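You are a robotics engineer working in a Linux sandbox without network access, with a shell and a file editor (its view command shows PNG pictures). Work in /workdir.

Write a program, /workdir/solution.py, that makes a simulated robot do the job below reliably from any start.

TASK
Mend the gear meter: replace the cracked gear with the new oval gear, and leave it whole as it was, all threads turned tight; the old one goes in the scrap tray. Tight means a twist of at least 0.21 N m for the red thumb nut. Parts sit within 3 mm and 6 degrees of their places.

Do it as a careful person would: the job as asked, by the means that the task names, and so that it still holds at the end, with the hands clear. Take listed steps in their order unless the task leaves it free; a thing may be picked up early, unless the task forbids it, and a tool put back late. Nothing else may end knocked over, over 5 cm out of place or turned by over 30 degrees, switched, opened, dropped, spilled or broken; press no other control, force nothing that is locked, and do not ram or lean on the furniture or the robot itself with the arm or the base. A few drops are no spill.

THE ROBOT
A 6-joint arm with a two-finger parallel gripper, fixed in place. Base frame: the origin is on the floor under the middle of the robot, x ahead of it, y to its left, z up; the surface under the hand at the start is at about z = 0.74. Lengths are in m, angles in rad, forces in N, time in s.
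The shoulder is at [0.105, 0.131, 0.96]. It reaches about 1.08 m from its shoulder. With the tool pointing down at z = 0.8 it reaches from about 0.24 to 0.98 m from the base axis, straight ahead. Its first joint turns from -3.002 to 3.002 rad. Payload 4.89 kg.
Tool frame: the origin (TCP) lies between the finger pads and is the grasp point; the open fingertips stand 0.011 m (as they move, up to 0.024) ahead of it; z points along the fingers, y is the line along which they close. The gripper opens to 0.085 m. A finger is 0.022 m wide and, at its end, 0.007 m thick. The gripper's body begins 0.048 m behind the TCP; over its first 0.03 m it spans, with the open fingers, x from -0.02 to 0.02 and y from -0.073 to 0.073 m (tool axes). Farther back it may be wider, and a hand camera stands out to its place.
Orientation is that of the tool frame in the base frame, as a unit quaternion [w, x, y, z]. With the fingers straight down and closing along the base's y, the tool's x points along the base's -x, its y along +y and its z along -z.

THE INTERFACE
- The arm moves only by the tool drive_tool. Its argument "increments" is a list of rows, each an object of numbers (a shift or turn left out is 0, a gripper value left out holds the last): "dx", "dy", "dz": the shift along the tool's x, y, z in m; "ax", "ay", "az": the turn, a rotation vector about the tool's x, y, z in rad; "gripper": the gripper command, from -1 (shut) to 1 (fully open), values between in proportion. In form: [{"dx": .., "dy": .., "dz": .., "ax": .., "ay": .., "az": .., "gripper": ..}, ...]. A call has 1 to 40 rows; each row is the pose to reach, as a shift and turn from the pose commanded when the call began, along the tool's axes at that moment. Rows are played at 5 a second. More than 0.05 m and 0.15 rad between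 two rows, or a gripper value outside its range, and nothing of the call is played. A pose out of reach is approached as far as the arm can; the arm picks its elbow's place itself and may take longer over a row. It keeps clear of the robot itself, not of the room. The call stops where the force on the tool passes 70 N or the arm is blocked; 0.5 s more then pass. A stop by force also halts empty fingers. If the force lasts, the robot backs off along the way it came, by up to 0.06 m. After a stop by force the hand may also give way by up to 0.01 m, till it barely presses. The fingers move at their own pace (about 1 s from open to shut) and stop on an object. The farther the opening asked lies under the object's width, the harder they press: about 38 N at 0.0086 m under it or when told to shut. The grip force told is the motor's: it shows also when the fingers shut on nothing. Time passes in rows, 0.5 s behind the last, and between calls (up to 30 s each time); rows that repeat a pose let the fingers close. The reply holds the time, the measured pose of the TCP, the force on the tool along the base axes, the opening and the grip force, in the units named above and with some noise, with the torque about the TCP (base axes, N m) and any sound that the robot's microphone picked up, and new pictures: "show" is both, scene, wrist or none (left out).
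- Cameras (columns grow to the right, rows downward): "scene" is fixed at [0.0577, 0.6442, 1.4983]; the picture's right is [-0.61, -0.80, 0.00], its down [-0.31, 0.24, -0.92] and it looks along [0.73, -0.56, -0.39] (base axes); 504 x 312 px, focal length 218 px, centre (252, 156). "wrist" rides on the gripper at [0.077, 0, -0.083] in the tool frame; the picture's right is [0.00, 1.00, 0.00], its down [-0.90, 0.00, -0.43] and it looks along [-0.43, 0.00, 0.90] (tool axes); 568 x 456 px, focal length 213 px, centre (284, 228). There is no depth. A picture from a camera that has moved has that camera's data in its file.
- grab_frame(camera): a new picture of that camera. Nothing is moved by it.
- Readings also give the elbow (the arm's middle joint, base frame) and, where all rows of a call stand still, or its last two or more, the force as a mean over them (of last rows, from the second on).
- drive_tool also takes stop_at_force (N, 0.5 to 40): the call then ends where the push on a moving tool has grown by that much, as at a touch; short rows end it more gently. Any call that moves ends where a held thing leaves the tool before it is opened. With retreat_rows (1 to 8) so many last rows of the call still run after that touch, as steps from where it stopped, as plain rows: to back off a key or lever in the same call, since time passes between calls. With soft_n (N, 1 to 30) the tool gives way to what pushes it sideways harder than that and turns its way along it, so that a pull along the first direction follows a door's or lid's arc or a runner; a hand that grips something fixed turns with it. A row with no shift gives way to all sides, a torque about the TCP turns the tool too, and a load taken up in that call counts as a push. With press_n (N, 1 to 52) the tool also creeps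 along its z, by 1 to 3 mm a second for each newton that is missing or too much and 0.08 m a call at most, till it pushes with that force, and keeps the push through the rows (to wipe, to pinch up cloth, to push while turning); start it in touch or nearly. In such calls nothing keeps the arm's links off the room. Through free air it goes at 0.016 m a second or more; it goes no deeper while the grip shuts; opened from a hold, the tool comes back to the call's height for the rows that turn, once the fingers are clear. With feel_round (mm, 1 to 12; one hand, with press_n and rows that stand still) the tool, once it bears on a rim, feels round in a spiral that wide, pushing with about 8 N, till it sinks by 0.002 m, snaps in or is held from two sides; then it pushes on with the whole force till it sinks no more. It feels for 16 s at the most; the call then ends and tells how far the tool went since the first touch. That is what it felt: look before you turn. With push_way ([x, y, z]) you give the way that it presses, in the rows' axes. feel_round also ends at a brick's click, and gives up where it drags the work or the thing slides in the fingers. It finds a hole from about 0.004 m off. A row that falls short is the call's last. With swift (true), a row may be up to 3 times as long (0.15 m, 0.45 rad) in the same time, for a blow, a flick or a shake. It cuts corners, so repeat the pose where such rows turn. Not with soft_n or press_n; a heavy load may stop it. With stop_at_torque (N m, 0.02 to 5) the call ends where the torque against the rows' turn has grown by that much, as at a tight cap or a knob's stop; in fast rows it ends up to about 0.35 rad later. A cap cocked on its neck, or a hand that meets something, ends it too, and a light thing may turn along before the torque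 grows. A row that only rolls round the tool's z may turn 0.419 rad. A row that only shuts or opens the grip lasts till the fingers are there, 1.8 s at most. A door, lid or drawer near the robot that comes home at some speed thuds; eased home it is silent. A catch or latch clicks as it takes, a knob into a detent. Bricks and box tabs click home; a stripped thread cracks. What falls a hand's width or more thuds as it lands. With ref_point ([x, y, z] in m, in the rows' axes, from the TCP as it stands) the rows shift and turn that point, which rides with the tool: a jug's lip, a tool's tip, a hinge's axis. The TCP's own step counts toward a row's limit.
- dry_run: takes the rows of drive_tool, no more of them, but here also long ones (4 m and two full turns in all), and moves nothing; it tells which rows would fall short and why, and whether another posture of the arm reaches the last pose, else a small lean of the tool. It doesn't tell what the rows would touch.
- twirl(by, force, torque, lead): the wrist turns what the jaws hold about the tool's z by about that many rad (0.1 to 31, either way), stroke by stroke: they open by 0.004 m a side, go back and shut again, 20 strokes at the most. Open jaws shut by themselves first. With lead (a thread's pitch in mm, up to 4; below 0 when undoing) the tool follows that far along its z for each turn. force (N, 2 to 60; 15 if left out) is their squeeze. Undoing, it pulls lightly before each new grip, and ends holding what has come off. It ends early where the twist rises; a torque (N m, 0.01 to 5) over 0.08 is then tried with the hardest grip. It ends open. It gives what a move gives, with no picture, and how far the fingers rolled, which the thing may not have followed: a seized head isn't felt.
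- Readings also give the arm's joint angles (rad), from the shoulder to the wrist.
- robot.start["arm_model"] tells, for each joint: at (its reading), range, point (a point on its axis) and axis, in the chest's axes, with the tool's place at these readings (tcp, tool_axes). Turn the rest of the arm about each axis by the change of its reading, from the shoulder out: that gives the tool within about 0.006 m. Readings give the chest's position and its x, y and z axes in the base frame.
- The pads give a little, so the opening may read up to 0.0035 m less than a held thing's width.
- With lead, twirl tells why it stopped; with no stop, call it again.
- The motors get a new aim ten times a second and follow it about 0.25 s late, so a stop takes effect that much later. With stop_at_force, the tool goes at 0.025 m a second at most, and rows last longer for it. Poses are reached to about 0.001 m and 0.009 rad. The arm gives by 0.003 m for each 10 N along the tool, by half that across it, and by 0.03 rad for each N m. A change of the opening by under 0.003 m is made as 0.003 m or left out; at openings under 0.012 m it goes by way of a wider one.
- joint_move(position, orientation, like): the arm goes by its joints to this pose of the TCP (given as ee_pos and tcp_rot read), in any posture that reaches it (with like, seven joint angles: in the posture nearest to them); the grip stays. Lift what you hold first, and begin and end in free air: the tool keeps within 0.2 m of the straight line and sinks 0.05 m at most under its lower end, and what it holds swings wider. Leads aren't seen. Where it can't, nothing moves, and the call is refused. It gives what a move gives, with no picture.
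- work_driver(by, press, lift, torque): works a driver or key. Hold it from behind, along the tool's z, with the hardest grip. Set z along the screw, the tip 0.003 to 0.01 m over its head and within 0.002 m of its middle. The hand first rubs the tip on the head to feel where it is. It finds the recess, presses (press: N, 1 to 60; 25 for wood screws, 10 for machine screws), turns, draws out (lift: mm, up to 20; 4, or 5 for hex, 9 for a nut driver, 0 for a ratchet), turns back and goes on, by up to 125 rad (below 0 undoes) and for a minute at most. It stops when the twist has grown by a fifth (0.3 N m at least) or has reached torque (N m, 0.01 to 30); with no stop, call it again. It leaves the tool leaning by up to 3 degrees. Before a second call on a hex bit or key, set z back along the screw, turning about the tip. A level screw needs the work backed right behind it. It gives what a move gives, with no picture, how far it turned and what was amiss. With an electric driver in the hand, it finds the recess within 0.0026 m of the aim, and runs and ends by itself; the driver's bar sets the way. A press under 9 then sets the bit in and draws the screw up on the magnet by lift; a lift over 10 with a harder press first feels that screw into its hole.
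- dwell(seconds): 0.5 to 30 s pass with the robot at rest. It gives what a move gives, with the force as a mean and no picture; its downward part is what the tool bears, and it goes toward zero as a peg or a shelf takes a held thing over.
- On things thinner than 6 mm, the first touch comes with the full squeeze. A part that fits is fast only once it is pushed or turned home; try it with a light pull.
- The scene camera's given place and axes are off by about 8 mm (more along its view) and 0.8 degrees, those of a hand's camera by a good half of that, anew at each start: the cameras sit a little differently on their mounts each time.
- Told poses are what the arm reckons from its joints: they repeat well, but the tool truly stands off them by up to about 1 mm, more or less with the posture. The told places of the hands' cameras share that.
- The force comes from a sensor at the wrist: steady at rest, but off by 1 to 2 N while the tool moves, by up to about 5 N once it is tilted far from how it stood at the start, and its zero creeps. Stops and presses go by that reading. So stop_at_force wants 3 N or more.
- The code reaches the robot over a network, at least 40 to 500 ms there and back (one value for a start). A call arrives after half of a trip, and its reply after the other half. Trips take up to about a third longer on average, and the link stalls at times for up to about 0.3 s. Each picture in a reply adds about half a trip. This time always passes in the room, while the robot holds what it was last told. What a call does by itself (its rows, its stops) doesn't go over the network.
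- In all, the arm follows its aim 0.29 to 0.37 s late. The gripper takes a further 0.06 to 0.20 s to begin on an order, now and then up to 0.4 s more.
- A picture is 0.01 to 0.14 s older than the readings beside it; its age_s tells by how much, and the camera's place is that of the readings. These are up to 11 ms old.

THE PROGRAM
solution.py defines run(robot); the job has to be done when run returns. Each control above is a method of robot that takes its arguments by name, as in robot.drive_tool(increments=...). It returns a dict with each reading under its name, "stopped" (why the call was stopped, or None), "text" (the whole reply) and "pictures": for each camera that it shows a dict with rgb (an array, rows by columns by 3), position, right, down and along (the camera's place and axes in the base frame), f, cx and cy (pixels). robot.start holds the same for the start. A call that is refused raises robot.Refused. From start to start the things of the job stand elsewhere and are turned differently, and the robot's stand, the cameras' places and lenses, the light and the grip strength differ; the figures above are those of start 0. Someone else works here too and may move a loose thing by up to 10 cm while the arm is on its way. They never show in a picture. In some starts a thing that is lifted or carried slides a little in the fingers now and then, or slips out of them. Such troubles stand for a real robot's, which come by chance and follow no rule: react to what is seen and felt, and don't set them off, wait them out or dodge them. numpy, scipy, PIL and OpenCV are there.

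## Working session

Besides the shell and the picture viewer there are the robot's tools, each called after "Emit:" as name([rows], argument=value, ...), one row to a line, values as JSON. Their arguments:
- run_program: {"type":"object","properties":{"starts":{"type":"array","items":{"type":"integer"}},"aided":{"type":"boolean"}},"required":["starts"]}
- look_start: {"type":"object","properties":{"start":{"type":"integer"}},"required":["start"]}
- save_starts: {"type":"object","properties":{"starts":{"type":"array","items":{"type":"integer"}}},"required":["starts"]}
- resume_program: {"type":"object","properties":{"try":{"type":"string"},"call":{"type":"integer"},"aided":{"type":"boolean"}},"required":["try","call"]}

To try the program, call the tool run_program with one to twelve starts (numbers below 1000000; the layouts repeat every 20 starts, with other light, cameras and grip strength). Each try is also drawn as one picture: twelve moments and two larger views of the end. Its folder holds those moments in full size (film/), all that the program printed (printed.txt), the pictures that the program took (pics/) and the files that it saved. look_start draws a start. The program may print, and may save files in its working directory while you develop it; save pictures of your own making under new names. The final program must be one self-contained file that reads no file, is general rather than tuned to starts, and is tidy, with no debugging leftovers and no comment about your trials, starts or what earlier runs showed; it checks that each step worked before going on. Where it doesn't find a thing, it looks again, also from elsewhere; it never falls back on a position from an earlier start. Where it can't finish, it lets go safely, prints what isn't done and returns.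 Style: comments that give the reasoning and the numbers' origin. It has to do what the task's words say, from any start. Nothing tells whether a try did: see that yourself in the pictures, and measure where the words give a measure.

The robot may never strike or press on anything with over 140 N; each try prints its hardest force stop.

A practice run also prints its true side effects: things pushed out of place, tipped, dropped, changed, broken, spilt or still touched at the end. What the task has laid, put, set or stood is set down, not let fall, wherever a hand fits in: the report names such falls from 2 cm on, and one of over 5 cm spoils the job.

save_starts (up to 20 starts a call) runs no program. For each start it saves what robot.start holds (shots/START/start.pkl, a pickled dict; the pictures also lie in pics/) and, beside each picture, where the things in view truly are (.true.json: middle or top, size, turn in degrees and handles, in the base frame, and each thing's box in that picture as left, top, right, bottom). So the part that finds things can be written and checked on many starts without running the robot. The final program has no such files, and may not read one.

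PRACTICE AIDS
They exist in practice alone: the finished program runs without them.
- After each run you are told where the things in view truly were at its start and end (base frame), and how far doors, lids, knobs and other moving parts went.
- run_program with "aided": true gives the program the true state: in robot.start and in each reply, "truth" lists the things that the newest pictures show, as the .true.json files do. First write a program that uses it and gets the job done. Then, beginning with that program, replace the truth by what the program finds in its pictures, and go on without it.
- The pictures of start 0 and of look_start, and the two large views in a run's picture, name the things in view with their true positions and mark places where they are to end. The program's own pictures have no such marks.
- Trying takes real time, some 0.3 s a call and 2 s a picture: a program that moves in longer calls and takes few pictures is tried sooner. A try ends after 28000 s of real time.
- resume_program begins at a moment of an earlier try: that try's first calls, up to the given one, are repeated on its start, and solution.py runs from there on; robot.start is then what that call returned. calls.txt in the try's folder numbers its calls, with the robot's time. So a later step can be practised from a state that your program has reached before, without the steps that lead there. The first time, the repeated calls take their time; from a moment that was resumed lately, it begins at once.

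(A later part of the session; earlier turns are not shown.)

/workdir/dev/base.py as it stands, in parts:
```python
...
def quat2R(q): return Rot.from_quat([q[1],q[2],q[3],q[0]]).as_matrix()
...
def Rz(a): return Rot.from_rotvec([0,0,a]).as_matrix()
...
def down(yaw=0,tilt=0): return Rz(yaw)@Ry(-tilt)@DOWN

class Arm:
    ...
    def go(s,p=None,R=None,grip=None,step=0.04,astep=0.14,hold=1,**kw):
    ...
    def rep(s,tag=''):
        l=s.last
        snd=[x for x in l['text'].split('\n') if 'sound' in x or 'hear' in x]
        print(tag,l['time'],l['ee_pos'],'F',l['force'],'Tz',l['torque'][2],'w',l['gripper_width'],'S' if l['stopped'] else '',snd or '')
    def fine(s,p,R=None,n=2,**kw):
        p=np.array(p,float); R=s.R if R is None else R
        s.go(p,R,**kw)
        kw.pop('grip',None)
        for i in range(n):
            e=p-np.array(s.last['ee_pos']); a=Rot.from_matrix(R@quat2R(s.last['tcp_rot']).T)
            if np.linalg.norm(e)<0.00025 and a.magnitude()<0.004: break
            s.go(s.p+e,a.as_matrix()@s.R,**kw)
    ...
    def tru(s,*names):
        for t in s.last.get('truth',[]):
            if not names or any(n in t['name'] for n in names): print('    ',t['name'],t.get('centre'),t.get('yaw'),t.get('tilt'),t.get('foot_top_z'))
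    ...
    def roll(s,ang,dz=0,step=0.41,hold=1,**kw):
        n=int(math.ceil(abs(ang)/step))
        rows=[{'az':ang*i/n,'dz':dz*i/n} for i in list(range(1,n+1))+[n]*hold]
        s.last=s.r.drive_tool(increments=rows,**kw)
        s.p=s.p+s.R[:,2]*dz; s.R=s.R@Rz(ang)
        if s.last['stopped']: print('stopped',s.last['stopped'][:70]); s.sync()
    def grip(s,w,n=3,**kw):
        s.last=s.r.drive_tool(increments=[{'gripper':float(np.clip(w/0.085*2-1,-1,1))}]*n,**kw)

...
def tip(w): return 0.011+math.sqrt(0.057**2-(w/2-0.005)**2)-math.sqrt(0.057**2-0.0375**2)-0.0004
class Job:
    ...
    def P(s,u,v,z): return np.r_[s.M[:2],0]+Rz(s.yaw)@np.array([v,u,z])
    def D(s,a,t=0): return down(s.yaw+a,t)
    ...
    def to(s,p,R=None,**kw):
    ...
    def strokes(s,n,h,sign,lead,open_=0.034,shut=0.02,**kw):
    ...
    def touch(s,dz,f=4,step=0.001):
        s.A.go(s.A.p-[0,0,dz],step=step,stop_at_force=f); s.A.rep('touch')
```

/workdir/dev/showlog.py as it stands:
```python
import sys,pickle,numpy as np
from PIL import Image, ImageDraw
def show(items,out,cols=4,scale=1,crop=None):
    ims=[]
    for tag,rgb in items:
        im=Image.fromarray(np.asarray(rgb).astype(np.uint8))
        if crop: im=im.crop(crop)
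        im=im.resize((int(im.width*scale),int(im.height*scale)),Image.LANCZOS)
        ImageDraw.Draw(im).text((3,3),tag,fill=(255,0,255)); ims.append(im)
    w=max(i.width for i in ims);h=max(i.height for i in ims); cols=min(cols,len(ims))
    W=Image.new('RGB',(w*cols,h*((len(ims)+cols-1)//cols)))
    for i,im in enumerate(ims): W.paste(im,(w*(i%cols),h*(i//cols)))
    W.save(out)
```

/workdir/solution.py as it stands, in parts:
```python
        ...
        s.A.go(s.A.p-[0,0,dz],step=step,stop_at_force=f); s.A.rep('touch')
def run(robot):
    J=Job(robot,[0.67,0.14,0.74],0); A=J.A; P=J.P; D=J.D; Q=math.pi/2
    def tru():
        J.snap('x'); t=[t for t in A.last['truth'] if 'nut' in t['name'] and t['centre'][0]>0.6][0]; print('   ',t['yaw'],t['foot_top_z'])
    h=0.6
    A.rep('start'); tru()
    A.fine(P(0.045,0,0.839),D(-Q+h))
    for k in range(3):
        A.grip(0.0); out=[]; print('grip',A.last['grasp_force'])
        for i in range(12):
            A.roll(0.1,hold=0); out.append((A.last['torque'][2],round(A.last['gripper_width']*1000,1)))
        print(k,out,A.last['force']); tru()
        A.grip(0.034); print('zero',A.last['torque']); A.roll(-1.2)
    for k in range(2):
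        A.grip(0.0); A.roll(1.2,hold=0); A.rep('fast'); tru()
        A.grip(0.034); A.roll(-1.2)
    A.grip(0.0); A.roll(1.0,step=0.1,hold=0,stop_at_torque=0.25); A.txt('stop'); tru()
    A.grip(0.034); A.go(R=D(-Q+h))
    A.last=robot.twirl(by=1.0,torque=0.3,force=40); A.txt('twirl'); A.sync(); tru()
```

Emit:
resume_program(try="010_start0", call=315, aided=true)

```text
start 0: the program ran to its end; ended at 838 s after 68 calls; force stops 0; side effects: none; picture: runs/011_start0/film.png
truly, at the start (base frame, m): oval gear middle [0.666, 0.47, 0.755], turned -74.0 degrees; sealing plate middle [0.67, 0.14, 0.786], turned -90.0 degrees; bearing cover middle [0.67, 0.14, 0.797], turned -90.0 degrees; counter head middle [0.67, 0.14, 0.814], turned -90.0 degrees; red thumb nut middle [0.67, 0.185, 0.818], turned -90.0 degrees; red thumb nut middle [0.67, 0.095, 0.818], turned -90.0 degrees; scrap tray top [0.72, -0.075, 0.744], turned -90.0 degrees; scrap tray middle [0.72, -0.075, 0.751], turned -90.0 degrees; red lead middle [0.601, -0.292, 0.743]; red plug middle [0.708, -0.26, 0.746], turned -90.0 degrees; spanner middle [0.41, 0.295, 0.744], turned -87.0 degrees; gear meter leaflet middle [0.916, 0.115, 0.873], turned -87.0 degrees; red plug middle [0.708, -0.324, 0.746], turned -90.0 degrees
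truly, at the end (base frame, m): sealing plate middle [0.67, 0.141, 0.786], turned -90.0 degrees; bearing cover middle [0.67, 0.14, 0.797], turned -90.0 degrees; counter head middle [0.67, 0.14, 0.814], turned -90.0 degrees; red thumb nut middle [0.67, 0.185, 0.818], turned -26.0 degrees; red thumb nut middle [0.459, 0.101, 0.748], turned 2.0 degrees; cracked gear middle [0.72, -0.075, 0.759], turned -90.0 degrees; scrap tray top [0.72, -0.075, 0.744], turned -90.0 degrees; green spares tray middle [0.72, 0.345, 0.745], turned -90.0 degrees; gear meter leaflet middle [0.916, 0.115, 0.873], turned -87.0 degrees; scrap tray middle [0.72, -0.075, 0.751], turned -90.0 degrees; spanner middle [0.41, 0.295, 0.744], turned -87.0 degrees
start 744.2 [0.6701, 0.185, 0.8418] F [0.3, 0.2, -0.9] Tz 0.02 w 0.034  
    58.0 [0.811, 0.826]
grip 38.3
0 [(0.05, 27.5), (0.05, 27.5), (0.07, 27.5), (0.08, 27.5), (0.1, 27.5), (0.11, 27.5), (0.13, 27.5), (0.21, 27.5), (0.24, 27.5), (0.26, 27.5), (0.25, 27.5), (0.32, 28.1)] [0.4, 1.5, -0.2]
    -9.0 [0.81, 0.825]
zero [-0.07, -0.13, 0.02]
grip 37.6
1 [(0.41, 27.2), (0.46, 27.5), (0.39, 27.5), (0.16, 28.1), (0.06, 27.5), (-0.02, 27.2), (0.34, 27.2), (0.44, 27.5), (0.29, 28.1), (0.19, 28.1), (0.07, 27.5), (0.19, 27.2)] [-2.1, 0.2, 2.4]
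    -21.0 [0.81, 0.825]
zero [-0.06, -0.09, 0.03]
grip 37.8
2 [(-0.01, 27.5), (0.28, 27.2), (0.4, 27.5), (0.24, 28.1), (0.25, 28.1), (0.11, 27.5), (0.07, 27.2), (0.33, 27.2), (0.31, 27.5), (0.23, 28.1), (0.12, 28.1), (-0.02, 27.5)] [1.0, 0.5, -0.3]
    -24.0 [0.81, 0.825]
zero [-0.05, -0.06, 0.03]
fast 804.1 [0.6704, 0.1852, 0.839] F [0.2, 0.7, -0.3] Tz 0.08 w 0.0275  
    -25.0 [0.81, 0.825]
fast 811.8 [0.6705, 0.1852, 0.8392] F [1.0, 0.5, -0.3] Tz 0.06 w 0.0275  
    -26.0 [0.81, 0.825]
stopped stopped in row 2: the torque grew by the amount asked; the commanded p
stop time: 819.2 | ee_pos: [0.6705, 0.1851, 0.8392] | tcp_rot: [-0.003, 0.486, 0.874, 0.001] | force: [1.8, 2.1, -0.5] | torque: [-0.08, 0.14, -0.17] | gripper_width: 0.0281 | grasp_force: 37.7 | joint angles: [0.082, 0.538, 0.0, 1.703, 2.238, 1.567, 1.098] | joints allow a turn about the tool's z of: [1.92, -4.014] | stopped in row 2: the torque grew by the amount asked; the commanded pose is now the measured one
    -26.0 [0.81, 0.825]
twirl time: 837.0 | ee_pos: [0.6703, 0.1855, 0.8398] | tcp_rot: [0.001, 0.586, 0.811, 0.0] | force: [0.1, 0.5, -0.3] | mean force: [-0.13, 0.67, -0.37] | torque: [-0.04, 0.02, 0.02] | gripper_width: 0.0423 | grasp_force: 0.0 | joint angles: [0.084, 0.534, 0.0, 1.709, 2.246, 1.571, 1.335] | fingers rolled: 0.262 | strokes: 2 | stopped: the twist at the wrist rose to the torque asked for
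    -26.0 [0.81, 0.825]
```

```bash
cd /workdir; head -8 runs/011_start0/printed.txt
```

```text
start 744.2 [0.6701, 0.185, 0.8418] F [0.3, 0.2, -0.9] Tz 0.02 w 0.034  
    58.0 [0.811, 0.826]
grip 38.3
0 [(0.05, 27.5), (0.05, 27.5), (0.07, 27.5), (0.08, 27.5), (0.1, 27.5), (0.11, 27.5), (0.13, 27.5), (0.21, 27.5), (0.24, 27.5), (0.26, 27.5), (0.25, 27.5), (0.32, 28.1)] [0.4, 1.5, -0.2]
    -9.0 [0.81, 0.825]
zero [-0.07, -0.13, 0.02]
grip 37.6
1 [(0.41, 27.2), (0.46, 27.5), (0.39, 27.5), (0.16, 28.1), (0.06, 27.5), (-0.02, 27.2), (0.34, 27.2), (0.44, 27.5), (0.29, 28.1), (0.19, 28.1), (0.07, 27.5), (0.19, 27.2)] [-2.1, 0.2, 2.4]
```

```bash
cd /workdir; cat dev/base.py > solution.py; cat >> solution.py <<'EOF'
def run(robot):
    tr=robot.start['truth']
    c=[t for t in tr if t['name']=='counter head'][0]
    J=Job(robot,c['centre'],math.radians(c['yaw']+90)); A=J.A; P=J.P; D=J.D; Q=math.pi/2
    known={}
    def snap(tag):
        J.snap(tag)
        for t in A.last['truth']:
            if 'centre' in t and 'nut' not in t['name']: known[t['name']]=t
    def where(name,near=None):
        c=[t for t in A.last['truth'] if name in t['name'] and 'centre' in t] or [t for k,t in known.items() if name in k]
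        if near is not None: c.sort(key=lambda t:np.linalg.norm(np.array(t['centre'][:2])-near[:2]))
        return np.array(c[0]['centre']),math.radians(c[0]['yaw'])
    az=math.atan2(A.p[1],A.p[0])
    J.to([0.58*math.cos(az),0.58*math.sin(az),1.05],down(az)); snap('find')
    for u,v in ((0.05,-0.08),(0.2,0.06),(-0.05,0.06)):
        J.to(P(u,v,1.0),D(0)); snap('over')
    for a,t,z,back in ((0,0,0.92,0.06),(Q,0,0.86,0.04),(0,0.5,0.87,0.0),(0,0,0.86,0.06),(-Q,0,0.92,0.06),(-Q,0,0.86,0.04)):
        J.to(P(0,0,z)-D(a)[:,0]*back,D(a,t)); snap('cal')
    g,_=where('oval'); gl=Rz(-J.yaw)@(g-J.M); print('gear',gl)
    others=[(gl[1],gl[0])]
    if 'green spares tray' in known:
        t=Rz(-J.yaw)@(where('spares')[0]-J.M); others+=[(t[1]+a,t[0]+b) for a in(-.03,.03) for b in (-.02,.02)]
    free=[s for s in [(0,-0.125),(-0.13,-0.125),(0.13,-0.125),(-0.13,-0.225),(0,-0.225),(-0.26,-0.125),(-0.26,-0.225),(-0.39,-0.225)] if all(abs(s[0]-o[0])>0.085 or abs(s[1]-o[1])>0.07 for o in others)]
    nuts=((0.045,(free[3][0]+0.03,free[3][1])),(-0.045,(free[3][0]-0.03,free[3][1])))
    plates=(('counter',0.044,0.804,0.810,free[2]),('cover',0.052,0.790,0.793,free[1]),('sealing',0.056,0.782,0.7835,free[0]))
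    h=0.6
    for u,slot in nuts:
        J.to(P(u,0,0.86),D(-Q-h),grip=0.034)
        A.fine(P(u,0,0.853),D(-Q-h),n=1)
        A.go(A.p-[0,0,0.0135])
        for i in range(11):
            J.strokes(3,h,-1,0.00125,shut=0.02 if i==0 else 0.024)
        A.roll(-h); A.grip(0.0); A.rep('nut grip')
        A.go(A.p+[0,0,0.003],hold=3); A.rep('pull')
        A.go(A.p+[0,0,0.015]); snap('nut held'); A.tru('nut')
        J.to(P(*slot,0.86)); J.to(P(*slot,0.776)); snap('nut held'); A.tru('nut'); J.touch(0.012); A.grip(0.045)
        J.to(P(*slot,0.87))
    for name,w,foot,zt,slot in plates:
        J.to(P(0,0,0.86),D(-Q),grip=w+0.014); snap(name+' on meter')
        zg=zt+tip(w)
        A.fine(P(0,0,zg),D(-Q),n=1); A.grip(0); A.rep(name+' grip')
        A.go(P(0,0,zg+0.832-foot),step=0.006,stop_at_force=12); snap(name+' held'); A.tru(name)
        J.to(P(*slot,A.p[2])); J.to(P(*slot,zg+0.746-foot)); snap(name+' held'); A.tru(name); J.touch(0.012); A.grip(w+0.014)
        J.to(P(*slot,0.87))
    J.to(P(-0.06,0,0.86),grip=0.024); snap('open'); A.tru('cracked','rotor')
    J.to(P(0.0155,0,0.86),D(-Q),grip=0.024)
    A.fine(P(0.0155,0,0.8075),D(-Q),n=1); A.grip(0); A.rep('old grip')
    A.go(P(0.0155,0,0.875),step=0.006,stop_at_force=12); snap('old held'); A.tru('cracked')
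    t,_=where('scrap'); t[2]=0
    J.to(t+[0,0,0.875]); snap('old held'); J.to(t+[0,0,0.79]); J.touch(0.008); A.grip(0.03); J.to(t+[0,0,0.87]); snap('scrap'); A.tru('cracked')
    J.to(P(-0.06,0,0.87)); snap('empty')
    for i in range(3):
        g,yaw=where('oval'); z=g[2]; g[2]=0
        J.to(g+[0,0,0.87]+Rz(J.yaw)@[0.06,0,0],D(0),grip=0.04); snap('new'); A.tru('oval')
        if np.linalg.norm(where('oval')[0][:2]-g[:2])<0.003: break
    yaw=(yaw-J.yaw+Q)%math.pi-Q
    J.to(g+[0,0,0.87],D(yaw)); J.to(g+[0,0,0.82],D(yaw)); snap('new hover'); A.tru('oval')
    g,_=where('oval'); z=g[2]; g[2]=0
    J.to(g+[0,0,0.82])
    A.fine(g+[0,0,z+0.0265],D(yaw),n=1); A.grip(0); A.rep('new grip')
    A.go(A.p+[0,0,0.02]); snap('new held'); A.go(g+[0,0,0.875])
    J.to(P(0.0155,0,0.875),D(-Q)); A.fine(P(0.0155,0,0.83),D(-Q)); snap('new over'); A.tru('oval')
    J.touch(0.026,5); A.grip(0.024); A.go(A.p+[0,0,0.055]); J.to(P(-0.06,0,0.86)); snap('new in'); A.tru('oval','rotor')
    for name,w,foot,zt,slot in plates[::-1]:
        J.to(P(*slot,0.86),D(-Q),grip=w+0.014); snap(name+' on table')
        c,y=where(name); zg=zt+tip(w); y=(y-J.yaw+math.pi)%math.pi-math.pi+J.yaw
        J.to([c[0],c[1],0.80],down(y)); snap(name+' on table'); A.tru(name)
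        c,_=where(name); J.to([c[0],c[1],0.80])
        A.fine([c[0],c[1],zg-foot+0.74],down(y),n=1); A.grip(0); A.rep('grip')
        J.to([c[0],c[1],zg+0.834-foot]); A.fine(P(0,0,zg+0.829-foot),D(-Q)); snap(name+' over'); A.tru(name)
        J.touch(0.833-foot,6,step=0.002); A.grip(w+0.014); J.to(P(0,0,0.86)); snap(name+' in'); A.tru(name)
    for u,slot in nuts:
        J.to(P(*slot,0.86),D(-Q),grip=0.045); snap('nut on table')
        c,y=where('nut',P(*slot,0)); J.to([c[0],c[1],0.80]); snap('nut on table')
        c,y=where('nut',c); J.to([c[0],c[1],0.80])
        A.fine([c[0],c[1],0.769],D(-Q),n=1); A.grip(0); A.rep('grip')
        J.to([c[0],c[1],0.862]); A.fine(P(u,0,0.858),D(-Q)); snap('nut over'); A.tru('nut')
        J.touch(0.014,4); A.grip(0.034); J.to(P(0,0,0.87)); snap('nut on'); A.tru('nut')
    print('END')
EOF
python3 - <<'EOF'
s=open('/workdir/solution.py').read()
s=s.replace("def run(robot):","def run(robot):\n    import io,contextlib,traceback\n    with open('out.txt','w') as f, contextlib.redirect_stdout(f):\n        try: run2(robot)\n        except Exception: traceback.print_exc(file=f)\ndef run2(robot):")
open('/workdir/solution.py','w').write(s)
EOF
cp solution.py dev/aided.py
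```

```text
(no output)
```

Emit:
run_program(starts=[21,22,23,24,26,28,29,30,34,36], aided=true)

```text
start 21: the program ran to its end; ended at 570 s after 235 calls; force stops 0; side effects: none; picture: runs/012_start21/film.png
truly, at the start (base frame, m): oval gear middle [0.585, 0.055, 0.755], turned -89.0 degrees; sealing plate middle [0.72, -0.06, 0.786], turned -90.0 degrees; bearing cover middle [0.72, -0.06, 0.797], turned -90.0 degrees; counter head middle [0.72, -0.06, 0.814], turned -90.0 degrees; red thumb nut middle [0.72, -0.015, 0.818], turned -90.0 degrees; red thumb nut middle [0.72, -0.105, 0.818], turned -90.0 degrees; scrap tray top [0.77, -0.275, 0.744], turned -90.0 degrees
truly, at the end (base frame, m): sealing plate middle [0.72, -0.06, 0.786], turned -90.0 degrees; bearing cover middle [0.719, -0.06, 0.797], turned -90.0 degrees; counter head middle [0.72, -0.06, 0.814], turned -90.0 degrees; red thumb nut middle [0.72, -0.015, 0.825], turned -4.0 degrees; red thumb nut middle [0.72, -0.105, 0.825], turned -6.0 degrees; cracked gear middle [0.771, -0.275, 0.759], turned -90.0 degrees; scrap tray top [0.77, -0.275, 0.744], turned -90.0 degrees; green spares tray middle [0.77, 0.145, 0.745], turned -90.0 degrees; scrap tray middle [0.77, -0.275, 0.751], turned -90.0 degrees; gear meter leaflet middle [0.957, -0.167, 0.873], turned -88.0 degrees; spanner middle [0.46, 0.095, 0.744], turned -87.0 degrees; red plug middle [0.758, -0.46, 0.746], turned -90.0 degrees

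start 22: the program ran to its end; ended at 545 s after 235 calls; force stops 0; side effects: none; picture: runs/012_start22/film.png
truly, at the start (base frame, m): oval gear middle [0.58, 0.163, 0.759], turned -51.0 degrees; sealing plate middle [0.62, -0.06, 0.786], turned -90.0 degrees; bearing cover middle [0.62, -0.06, 0.797], turned -90.0 degrees; counter head middle [0.62, -0.06, 0.814], turned -90.0 degrees; red thumb nut middle [0.62, -0.015, 0.818], turned -90.0 degrees; red thumb nut middle [0.62, -0.105, 0.818], turned -90.0 degrees; scrap tray top [0.67, -0.275, 0.744], turned -90.0 degrees; green spares tray middle [0.556, 0.178, 0.745], turned -85.0 degrees; spanner middle [0.36, 0.095, 0.744], turned -87.0 degrees; gear meter leaflet middle [0.861, 0.059, 0.873], turned -83.0 degrees
truly, at the end (base frame, m): sealing plate middle [0.621, -0.06, 0.786], turned -90.0 degrees; bearing cover middle [0.62, -0.059, 0.797], turned -90.0 degrees; counter head middle [0.62, -0.06, 0.814], turned -90.0 degrees; red thumb nut middle [0.62, -0.015, 0.825], turned -27.0 degrees; red thumb nut middle [0.62, -0.105, 0.825], turned -25.0 degrees; cracked gear middle [0.67, -0.275, 0.759], turned -90.0 degrees; scrap tray top [0.67, -0.275, 0.744], turned -90.0 degrees; scrap tray middle [0.67, -0.275, 0.751], turned -90.0 degrees; gear meter leaflet middle [0.861, 0.059, 0.873], turned -83.0 degrees; green spares tray middle [0.556, 0.178, 0.745], turned -85.0 degrees; spanner middle [0.36, 0.095, 0.744], turned -87.0 degrees; red plug middle [0.658, -0.46, 0.746], turned -90.0 degrees

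start 23: the program ran to its end; ended at 610 s after 233 calls; force stops 0; side effects: none; picture: runs/012_start23/film.png
truly, at the start (base frame, m): oval gear middle [0.648, -0.001, 0.755], turned -127.0 degrees; sealing plate middle [0.77, -0.06, 0.786], turned -90.0 degrees; bearing cover middle [0.77, -0.06, 0.797], turned -90.0 degrees; counter head middle [0.77, -0.06, 0.814], turned -90.0 degrees; red thumb nut middle [0.77, -0.015, 0.818], turned -90.0 degrees; red thumb nut middle [0.77, -0.105, 0.818], turned -90.0 degrees; scrap tray top [0.82, -0.275, 0.744], turned -90.0 degrees; spanner middle [0.51, 0.095, 0.744], turned -87.0 degrees
truly, at the end (base frame, m): sealing plate middle [0.817, -0.291, 0.765], turned -90.0 degrees; bearing cover middle [0.771, -0.06, 0.796], turned -90.0 degrees; counter head middle [0.77, -0.06, 0.813], turned -90.0 degrees; red thumb nut middle [0.702, -0.164, 0.748], turned 15.0 degrees; red thumb nut middle [0.713, -0.229, 0.747], turned -28.0 degrees; cracked gear middle [0.816, -0.276, 0.759], turned -90.0 degrees; scrap tray top [0.81, -0.276, 0.744], turned -90.0 degrees; gear meter leaflet middle [0.994, -0.078, 0.873], turned -88.0 degrees; green spares tray middle [0.82, 0.145, 0.745], turned -90.0 degrees; scrap tray middle [0.81, -0.276, 0.751], turned -90.0 degrees; spanner middle [0.51, 0.095, 0.744], turned -87.0 degrees; red plug middle [0.808, -0.46, 0.746], turned -90.0 degrees

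start 24: the program ran to its end; ended at 585 s after 234 calls; force stops 0; side effects: none; picture: runs/012_start24/film.png
truly, at the start (base frame, m): oval gear middle [0.707, -0.036, 0.755], turned 116.0 degrees; sealing plate middle [0.62, -0.11, 0.786], turned -90.0 degrees; bearing cover middle [0.62, -0.11, 0.797], turned -90.0 degrees; counter head middle [0.62, -0.11, 0.814], turned -90.0 degrees; red thumb nut middle [0.62, -0.065, 0.818], turned -90.0 degrees; red thumb nut middle [0.62, -0.155, 0.818], turned -90.0 degrees; scrap tray top [0.67, -0.325, 0.744], turned -90.0 degrees; spanner middle [0.36, 0.045, 0.744], turned -87.0 degrees; scrap tray middle [0.67, -0.325, 0.751], turned -90.0 degrees; green spares tray middle [0.67, 0.095, 0.745], turned -90.0 degrees
truly, at the end (base frame, m): sealing plate middle [0.62, -0.11, 0.786], turned -90.0 degrees; bearing cover middle [0.62, -0.109, 0.797], turned -90.0 degrees; counter head middle [0.62, -0.11, 0.814], turned -90.0 degrees; red thumb nut middle [0.62, -0.065, 0.825], turned -15.0 degrees; red thumb nut middle [0.62, -0.155, 0.825], turned -16.0 degrees; cracked gear middle [0.67, -0.325, 0.759], turned -90.0 degrees; scrap tray top [0.67, -0.325, 0.744], turned -90.0 degrees; green spares tray middle [0.67, 0.095, 0.745], turned -90.0 degrees; scrap tray middle [0.67, -0.325, 0.751], turned -90.0 degrees; gear meter leaflet middle [0.891, -0.08, 0.873], turned -89.0 degrees; spanner middle [0.36, 0.045, 0.744], turned -87.0 degrees; red plug middle [0.658, -0.51, 0.746], turned -90.0 degrees

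start 26: the program ran to its end; ended at 567 s after 233 calls; force stops 0; side effects: none; picture: runs/012_start26/film.png
truly, at the start (base frame, m): oval gear middle [0.835, -0.095, 0.755], turned 43.0 degrees; sealing plate middle [0.72, -0.06, 0.786], turned -90.0 degrees; bearing cover middle [0.72, -0.06, 0.797], turned -90.0 degrees; counter head middle [0.72, -0.06, 0.814], turned -90.0 degrees; red thumb nut middle [0.72, -0.105, 0.818], turned -90.0 degrees; scrap tray top [0.77, -0.275, 0.744], turned -90.0 degrees
truly, at the end (base frame, m): sealing plate middle [0.721, -0.06, 0.786], turned -90.0 degrees; bearing cover middle [0.721, -0.06, 0.797], turned -90.0 degrees; counter head middle [0.602, 0.069, 0.75], turned -90.0 degrees; red thumb nut middle [0.72, -0.015, 0.825], turned -39.0 degrees; red thumb nut middle [0.72, -0.105, 0.825], turned -34.0 degrees; cracked gear middle [0.77, -0.276, 0.759], turned -90.0 degrees; scrap tray top [0.77, -0.275, 0.744], turned -90.0 degrees; green spares tray middle [0.77, 0.145, 0.745], turned -90.0 degrees; scrap tray middle [0.77, -0.275, 0.751], turned -90.0 degrees; gear meter leaflet middle [0.993, -0.087, 0.873], turned -97.0 degrees; spanner middle [0.46, 0.095, 0.744], turned -87.0 degrees; red plug middle [0.758, -0.46, 0.746], turned -90.0 degrees

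start 28: the program ran to its end; ended at 549 s after 236 calls; force stops 0; side effects: none; picture: runs/012_start28/film.png
truly, at the start (base frame, m): oval gear middle [0.855, 0.203, 0.755], turned 62.0 degrees; sealing plate middle [0.67, -0.01, 0.786], turned -90.0 degrees; bearing cover middle [0.67, -0.01, 0.797], turned -90.0 degrees; counter head middle [0.67, -0.01, 0.814], turned -90.0 degrees; red thumb nut middle [0.67, 0.035, 0.818], turned -90.0 degrees; red thumb nut middle [0.67, -0.055, 0.818], turned -90.0 degrees; scrap tray top [0.72, -0.225, 0.744], turned -90.0 degrees; spanner middle [0.41, 0.145, 0.744], turned -87.0 degrees; green spares tray middle [0.72, 0.195, 0.745], turned -90.0 degrees
truly, at the end (base frame, m): sealing plate middle [0.67, -0.01, 0.786], turned -90.0 degrees; bearing cover middle [0.67, -0.011, 0.797], turned -90.0 degrees; counter head middle [0.67, -0.01, 0.814], turned -90.0 degrees; red thumb nut middle [0.67, 0.035, 0.825], turned 15.0 degrees; red thumb nut middle [0.67, -0.055, 0.825], turned 11.0 degrees; cracked gear middle [0.72, -0.226, 0.759], turned -90.0 degrees; scrap tray top [0.72, -0.225, 0.744], turned -90.0 degrees; green spares tray middle [0.72, 0.195, 0.745], turned -90.0 degrees; scrap tray middle [0.72, -0.225, 0.751], turned -90.0 degrees; gear meter leaflet middle [0.943, -0.07, 0.873], turned -85.0 degrees; spanner middle [0.41, 0.145, 0.744], turned -87.0 degrees; red plug middle [0.708, -0.41, 0.746], turned -90.0 degrees

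start 29: the program ran to its end; ended at 613 s after 235 calls; force stops 0; side effects: none; picture: runs/012_start29/film.png
truly, at the start (base frame, m): oval gear middle [0.539, 0.086, 0.755], turned 24.0 degrees; sealing plate middle [0.62, -0.01, 0.786], turned -90.0 degrees; bearing cover middle [0.62, -0.01, 0.797], turned -90.0 degrees; counter head middle [0.62, -0.01, 0.814], turned -90.0 degrees; red thumb nut middle [0.62, -0.055, 0.818], turned -90.0 degrees; scrap tray top [0.67, -0.225, 0.744], turned -90.0 degrees; spanner middle [0.36, 0.145, 0.744], turned -87.0 degrees
truly, at the end (base frame, m): sealing plate middle [0.62, -0.011, 0.786], turned -90.0 degrees; bearing cover middle [0.62, -0.01, 0.797], turned -90.0 degrees; counter head middle [0.621, -0.01, 0.816], turned -90.0 degrees; red thumb nut middle [0.62, 0.035, 0.825], turned -18.0 degrees; red thumb nut middle [0.62, -0.055, 0.825], turned -15.0 degrees; cracked gear middle [0.67, -0.224, 0.759], turned -90.0 degrees; scrap tray top [0.67, -0.225, 0.744], turned -90.0 degrees; green spares tray middle [0.67, 0.195, 0.745], turned -90.0 degrees; scrap tray middle [0.67, -0.225, 0.751], turned -90.0 degrees; gear meter leaflet middle [0.896, -0.008, 0.873], turned -88.0 degrees; spanner middle [0.36, 0.145, 0.744], turned -87.0 degrees; red plug middle [0.658, -0.41, 0.746], turned -90.0 degrees

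start 30: the program ran to its end; ended at 566 s after 232 calls; force stops 0; side effects: none; picture: runs/012_start30/film.png
truly, at the start (base frame, m): oval gear middle [0.867, -0.179, 0.755], turned -145.0 degrees; sealing plate middle [0.77, -0.16, 0.786], turned -90.0 degrees; bearing cover middle [0.77, -0.16, 0.797], turned -90.0 degrees; counter head middle [0.77, -0.16, 0.814], turned -90.0 degrees; red thumb nut middle [0.77, -0.115, 0.818], turned -90.0 degrees; red thumb nut middle [0.77, -0.205, 0.818], turned -90.0 degrees; scrap tray top [0.774, -0.303, 0.744], turned 2.0 degrees; spanner middle [0.51, -0.005, 0.744], turned -87.0 degrees; green spares tray middle [0.82, 0.045, 0.745], turned -90.0 degrees
truly, at the end (base frame, m): sealing plate middle [0.771, -0.16, 0.786], turned -90.0 degrees; bearing cover middle [0.77, -0.16, 0.797], turned -90.0 degrees; counter head middle [0.77, -0.159, 0.814], turned -90.0 degrees; red thumb nut middle [0.77, -0.115, 0.825], turned -44.0 degrees; red thumb nut middle [0.77, -0.205, 0.825], turned -31.0 degrees; cracked gear middle [0.774, -0.303, 0.759], turned -90.0 degrees; scrap tray top [0.774, -0.303, 0.744], turned 2.0 degrees; scrap tray middle [0.774, -0.303, 0.751], turned 2.0 degrees; green spares tray middle [0.82, 0.045, 0.745], turned -90.0 degrees; gear meter leaflet middle [1.031, -0.227, 0.873], turned -95.0 degrees; spanner middle [0.51, -0.005, 0.744], turned -87.0 degrees; red plug middle [0.808, -0.56, 0.746], turned -90.0 degrees

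start 34: the program ran to its end; ended at 562 s after 235 calls; force stops 0; side effects: none; picture: runs/012_start34/film.png
truly, at the start (base frame, m): oval gear middle [0.525, 0.204, 0.755], turned -63.0 degrees; sealing plate middle [0.62, -0.06, 0.786], turned -90.0 degrees; bearing cover middle [0.62, -0.06, 0.797], turned -90.0 degrees; counter head middle [0.62, -0.06, 0.814], turned -90.0 degrees; red thumb nut middle [0.62, -0.015, 0.818], turned -90.0 degrees; red thumb nut middle [0.62, -0.105, 0.818], turned -90.0 degrees; scrap tray top [0.67, -0.275, 0.744], turned -90.0 degrees; green spares tray middle [0.565, 0.153, 0.745], turned -122.0 degrees; spanner middle [0.36, 0.095, 0.744], turned -87.0 degrees
truly, at the end (base frame, m): sealing plate middle [0.621, -0.06, 0.786], turned -90.0 degrees; bearing cover middle [0.621, -0.06, 0.797], turned -90.0 degrees; counter head middle [0.62, -0.06, 0.814], turned -90.0 degrees; red thumb nut middle [0.62, -0.015, 0.825], turned 12.0 degrees; red thumb nut middle [0.62, -0.105, 0.825], turned 6.0 degrees; cracked gear middle [0.671, -0.274, 0.759], turned -90.0 degrees; scrap tray top [0.67, -0.275, 0.744], turned -90.0 degrees; gear meter leaflet middle [0.847, 0.057, 0.873], turned -85.0 degrees; green spares tray middle [0.565, 0.153, 0.745], turned -122.0 degrees; scrap tray middle [0.67, -0.275, 0.751], turned -90.0 degrees; spanner middle [0.36, 0.095, 0.744], turned -87.0 degrees; red plug middle [0.658, -0.46, 0.746], turned -90.0 degrees

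start 36: the program ran to its end; ended at 551 s after 235 calls; force stops 2, the hardest at 70 N; side effects: none; picture: runs/012_start36/film.png
truly, at the start (base frame, m): oval gear middle [-0.019, 0.66, 0.755], turned -64.0 degrees; sealing plate middle [0.06, 0.57, 0.786], turned 0.0 degrees; bearing cover middle [0.06, 0.57, 0.797], turned 0.0 degrees; counter head middle [0.06, 0.57, 0.814], turned 0.0 degrees; red thumb nut middle [0.015, 0.57, 0.818], turned 0.0 degrees; red thumb nut middle [0.105, 0.57, 0.818], turned 0.0 degrees; scrap tray top [0.275, 0.62, 0.744], turned 0.0 degrees; red lead middle [0.492, 0.501, 0.743]
truly, at the end (base frame, m): sealing plate middle [0.059, 0.494, 0.744], turned 0.0 degrees; bearing cover middle [0.06, 0.57, 0.796], turned 0.0 degrees; counter head middle [-0.003, 0.718, 0.75], turned 11.0 degrees; red thumb nut middle [0.015, 0.57, 0.825], turned 42.0 degrees; red thumb nut middle [0.105, 0.57, 0.825], turned 47.0 degrees; cracked gear middle [0.275, 0.62, 0.759], turned 0.0 degrees; scrap tray top [0.275, 0.62, 0.744], turned 0.0 degrees; green spares tray middle [-0.145, 0.62, 0.745], turned 0.0 degrees; scrap tray middle [0.275, 0.62, 0.751], turned 0.0 degrees; gear meter leaflet middle [0.14, 0.841, 0.873], turned -7.0 degrees; spanner middle [-0.095, 0.31, 0.744], turned 3.0 degrees; red plug middle [0.46, 0.608, 0.746], turned 0.0 degrees
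```

```bash
cd /workdir; grep -E "held thing|Error|END|limit" runs/012*/out.txt | cut -c1-150; df -h . | tail -1
```

```text
runs/012_start21/out.txt:END
runs/012_start22/out.txt:END
runs/012_start23/out.txt:stopped stopped in row 9: the held thing left the tool; the commanded pose is 
runs/012_start23/out.txt:stopped stopped in row 3: the held thing left the tool; the commanded pose is 
runs/012_start23/out.txt:stopped stopped in row 6: the held thing left the tool; the commanded pose is 
runs/012_start23/out.txt:stopped stopped in row 7: the held thing left the tool; the commanded pose is 
runs/012_start23/out.txt:END
runs/012_start24/out.txt:stopped stopped in row 6: the held thing left the tool; the commanded pose is 
runs/012_start24/out.txt:END
runs/012_start26/out.txt:stopped stopped in row 4: the held thing left the tool; the commanded pose is 
runs/012_start26/out.txt:END
runs/012_start28/out.txt:END
runs/012_start29/out.txt:END
runs/012_start30/out.txt:END
runs/012_start34/out.txt:END
runs/012_start36/out.txt:stopped stopped in row 5: the held thing left the tool; the commanded pose is 
runs/012_start36/out.txt:stopped stopped in row 2: the force on the tool passed its limit at 70 N (the 
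runs/012_start36/out.txt:END
/dev/vda        252G  2.2G   79G   3% /
```

```bash
cd /workdir; cat > dev/held.py <<'EOF'
import sys,pickle,numpy as np,math
sys.path.insert(0,'/workdir/dev')
from base import *
for d in sys.argv[1:]:
    L=pickle.load(open(f'runs/{d}/log.pkl','rb')); print('==',d)
    for i,(t,r) in enumerate(L):
        if not ('held' in t or ' over' in t): continue
        key={'nut':'nut','counter':'counter','cover':'cover','sealing':'sealing','old':'cracked','new':'oval'}[t.split()[0]]
        c=[x for x in r['truth'] if key in x['name']]
        if not c: print(i,t,'not seen',r['gripper_width']); continue
        p=np.array(r['ee_pos']);R=quat2R(r['tcp_rot'])
        c=min(c,key=lambda x:np.linalg.norm(np.array(x['centre'])-p))
        e=(R.T@(np.array(c['centre'])-p)*1000).round(1)
        nom={'nut':22,'counter':19,'cover':17,'sealing':17.5,'cracked':26,'oval':26}[key]
        if np.abs(e[:2]).max()>1.1 or abs(e[2]-nom)>1.5 or c['tilt']>0: print(i,t,r['time'],e,'tilt',c['tilt'],'w',r['gripper_width'],r['grasp_force'])
EOF
python3 dev/held.py $(ls runs | grep ^012); for s in 23 24 26 36; do echo == $s; grep -B1 -A2 "held thing" runs/012_start$s/out.txt | cut -c1-120 | grep -v "changed by"; done; grep -h "nut grip" runs/012*/out.txt | wc -l;  python3 -c "
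import pickle,glob
for f in sorted(glob.glob('runs/012*/log.pkl')):
    L=pickle.load(open(f,'rb')); print(f[5:16],[r['grasp_force'] for t,r in L if 'held' in t][:3])"
```

```text
== 012_start21
18 cover held 329.6 [ 1.3  0.  16.8] tilt 0 w 0.0521 34.3
47 nut over 535.7 [ 0.4 -0.6 21.3] tilt 1 w 0.0279 34.5
51 nut over 562.4 [ 0.   0.2 21.1] tilt 1 w 0.0276 34.4
== 012_start22
31 new over 403.2 [ 0.3 -0.  26.8] tilt 1 w 0.0127 38.4
39 cover over 460.0 [-0.4  0.3 16.1] tilt 1 w 0.0521 37.6
51 nut over 537.6 [-0.2  0.5 21.3] tilt 1 w 0.0276 37.8
== 012_start23
21 sealing held 365.3 [ 0.7  0.2 61.1] tilt 0 w 0.0 25.0
22 sealing held 370.6 [130.1 124.7 -18.1] tilt 0 w 0.0 24.7
24 old held 394.0 [ 0.3 -0.4 32.9] tilt 0 w 0.0128 34.2
25 old held 397.8 [ 0.6  0.6 33. ] tilt 3 w 0.0128 33.9
31 new over 441.9 [ 0.  -0.5 25.8] tilt 1 w 0.0128 34.9
35 sealing over 475.8 [-231.1   47.1   85.3] tilt 2 w 0.0 26.7
47 nut over 570.8 [-148.5  -69.5  109.1] tilt 0 w 0.0 22.1
51 nut over 600.7 [-59.  -67.9 110.1] tilt 0 w 0.0 27.8
== 012_start24
16 counter held 312.8 [-35.1  35.1  24.1] tilt 0 w 0.0 30.3
30 new held 416.5 [ 0.5 -0.2 26.5] tilt 1 w 0.0128 42.2
31 new over 425.4 [ 0.9 -0.1 26.1] tilt 1 w 0.0128 42.5
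35 sealing over 457.4 [ 0.3  0.1 14.6] tilt 7 w 0.0564 41.9
47 nut over 547.0 [ 0.6 -0.1 16.7] tilt 0 w 0.0269 42.2
51 nut over 576.4 [-0.8 -0.2 20.9] tilt 1 w 0.0272 42.3
== 012_start26
10 nut held 153.4 [ 0.3  1.4 22. ] tilt 0 w 0.0273 40.2
15 counter held 304.0 [ 0.7  0.8 16.9] tilt 0 w 0.0441 39.0
16 counter held 308.8 [ 0.5  0.7 16.9] tilt 0 w 0.0441 39.0
31 new over 419.1 [-0.6  0.6 27.1] tilt 1 w 0.0129 39.3
39 cover over 479.0 [ 0.1  1.4 19.3] tilt 0 w 0.0519 39.1
43 counter over 506.2 [ 127.6 -119.2  107.6] tilt 0 w 0.0 20.7
47 nut over 534.7 [ 0.2  1.  18. ] tilt 0 w 0.0269 39.6
51 nut over 559.2 [ 0.1  1.  21.1] tilt 1 w 0.0281 40.0
== 012_start28
11 nut held 153.1 [ 0.   0.1 18. ] tilt 0 w 0.0267 39.3
16 counter held 300.6 [ 1.3  0.  18.1] tilt 0 w 0.0441 39.3
25 old held 366.6 [-1.7  0.1 26.8] tilt 0 w 0.0129 39.5
31 new over 405.0 [-0.5 -0.1 25.9] tilt 1 w 0.0129 39.9
47 nut over 516.2 [-0.4  0.4 21.8] tilt 1 w 0.0267 40.2
== 012_start29
25 old held 400.7 [ 1.3 -0.2 26.3] tilt 0 w 0.0127 37.0
35 sealing over 478.0 [-1.2  0.2 17.6] tilt 0 w 0.0559 36.0
== 012_start30
47 nut over 532.6 [ 0.  -0.1 21.2] tilt 1 w 0.0272 40.7
51 nut over 558.1 [ 0.5  0.  21.9] tilt 1 w 0.0279 40.2
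== 012_start34
15 counter held 299.5 [ 0.3 -0.2 17.3] tilt 0 w 0.044 35.4
47 nut over 527.1 [ 0.   0.3 20.5] tilt 1 w 0.0276 35.8
== 012_start36
15 counter held 296.7 [-0.2  0.2 16.8] tilt 0 w 0.044 38.9
16 counter held 301.3 [-0.1 -0.1 17.1] tilt 0 w 0.044 39.1
22 sealing held 345.7 [-0.1 28.  27.7] tilt 0 w 0.0 30.3
35 sealing over 435.1 [  0.9 -76.  105.9] tilt 0 w 0.0121 0.1
43 counter over 492.7 [12.4  0.2 19. ] tilt 11 w 0.044 37.5
47 nut over 518.0 [ 0.3 -0.1 21.7] tilt 1 w 0.0273 40.1
== 23
sealing grip 361.6 [0.7697, -0.0598, 0.803] F [-0.1, -0.7, 0.6] Tz 0.03 w 0.056  
stopped stopped in row 9: the held thing left the tool; the commanded pose is 
     sealing plate [0.77, -0.06, 0.786] -90.0 0 [0.782, 0.79]
     sealing plate [0.77, -0.06, 0.786] -90.0 0 [0.782, 0.79]
--
grip 469.1 [0.8221, -0.2918, 0.7671] F [-2.2, 1.1, 27.8] Tz 0.05 w 0.0728  
stopped stopped in row 3: the held thing left the tool; the commanded pose is 
     sealing plate [0.817, -0.291, 0.765] -90.0 2 [0.759, 0.77]
--
grip 562.5 [0.6449, -0.2912, 0.7689] F [0.0, -0.2, 0.8] Tz 0.03 w 0.0268  
stopped stopped in row 6: the held thing left the tool; the commanded pose is 
     red thumb nut [0.702, -0.164, 0.748] 15.0 0 [0.74, 0.755]
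     red thumb nut [0.645, -0.351, 0.748] 19.0 0 [0.74, 0.755]
--
grip 592.7 [0.6448, -0.3505, 0.769] F [0.2, -0.1, 0.6] Tz 0.04 w 0.0272  
stopped stopped in row 7: the held thing left the tool; the commanded pose is 
     red thumb nut [0.702, -0.164, 0.748] 15.0 0 [0.74, 0.755]
     red thumb nut [0.713, -0.229, 0.747] -28.0 180 [0.74, 0.755]
== 24
     counter head [0.62, -0.109, 0.841] -90.0 0 [0.831, 0.851]
stopped stopped in row 6: the held thing left the tool; the commanded pose is 
     counter head [0.53, -0.015, 0.75] -90.0 0 [0.74, 0.76]
== 26
grip 499.3 [0.596, 0.0699, 0.7677] F [0.3, 0.6, 0.5] Tz 0.0 w 0.0441  
stopped stopped in row 4: the held thing left the tool; the commanded pose is 
     counter head [0.602, 0.069, 0.75] -90.0 0 [0.74, 0.76]
touch 510.4 [0.7202, -0.0593, 0.828] F [-0.1, 0.4, 0.2] Tz 0.01 w 0.0  
== 36
     sealing plate [0.059, 0.569, 0.835] 0.0 0 [0.831, 0.839]
stopped stopped in row 5: the held thing left the tool; the commanded pose is 
     sealing plate [0.06, 0.474, 0.744] -7.0 0 [0.74, 0.748]
20
012_start21 [35.1, 34.8, 35.3]
012_start22 [38.3, 37.6, 37.9]
012_start23 [34.2, 34.6, 35.1]
012_start24 [43.2, 42.9, 42.4]
012_start26 [40.2, 40.1, 39.7]
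012_start28 [40.0, 39.3, 39.3]
012_start29 [36.8, 37.0, 36.7]
012_start30 [40.6, 40.4, 40.9]
012_start34 [35.7, 35.9, 35.4]
012_start36 [39.7, 39.8, 39.8]
```

```bash
cd /workdir; python3 -c "
import sys,glob; sys.path.insert(0,'dev')
from showlog import *
it=[]
for f in sorted(glob.glob('runs/012*/log.pkl')):
    L=pickle.load(open(f,'rb'))
    def g(tag,k=0): return [r['pictures']['wrist']['rgb'] for t,r in L if t==tag][k]
    it.append([(f[14:16],g('new',-1)[60:230,199:369]),('',g('new hover')[125:295,199:369]),('',g('new over')[170:340,199:369]),('',g('cover on table')[100:270,199:369]),('',g('nut over')[170:340,199:369]),('',g('new in')[50:220,199:369])])
show([it[i][j] for j in range(6) for i in range(10)],'/tmp/a.png',10,1.15)
"
```

```text
(no output)
```

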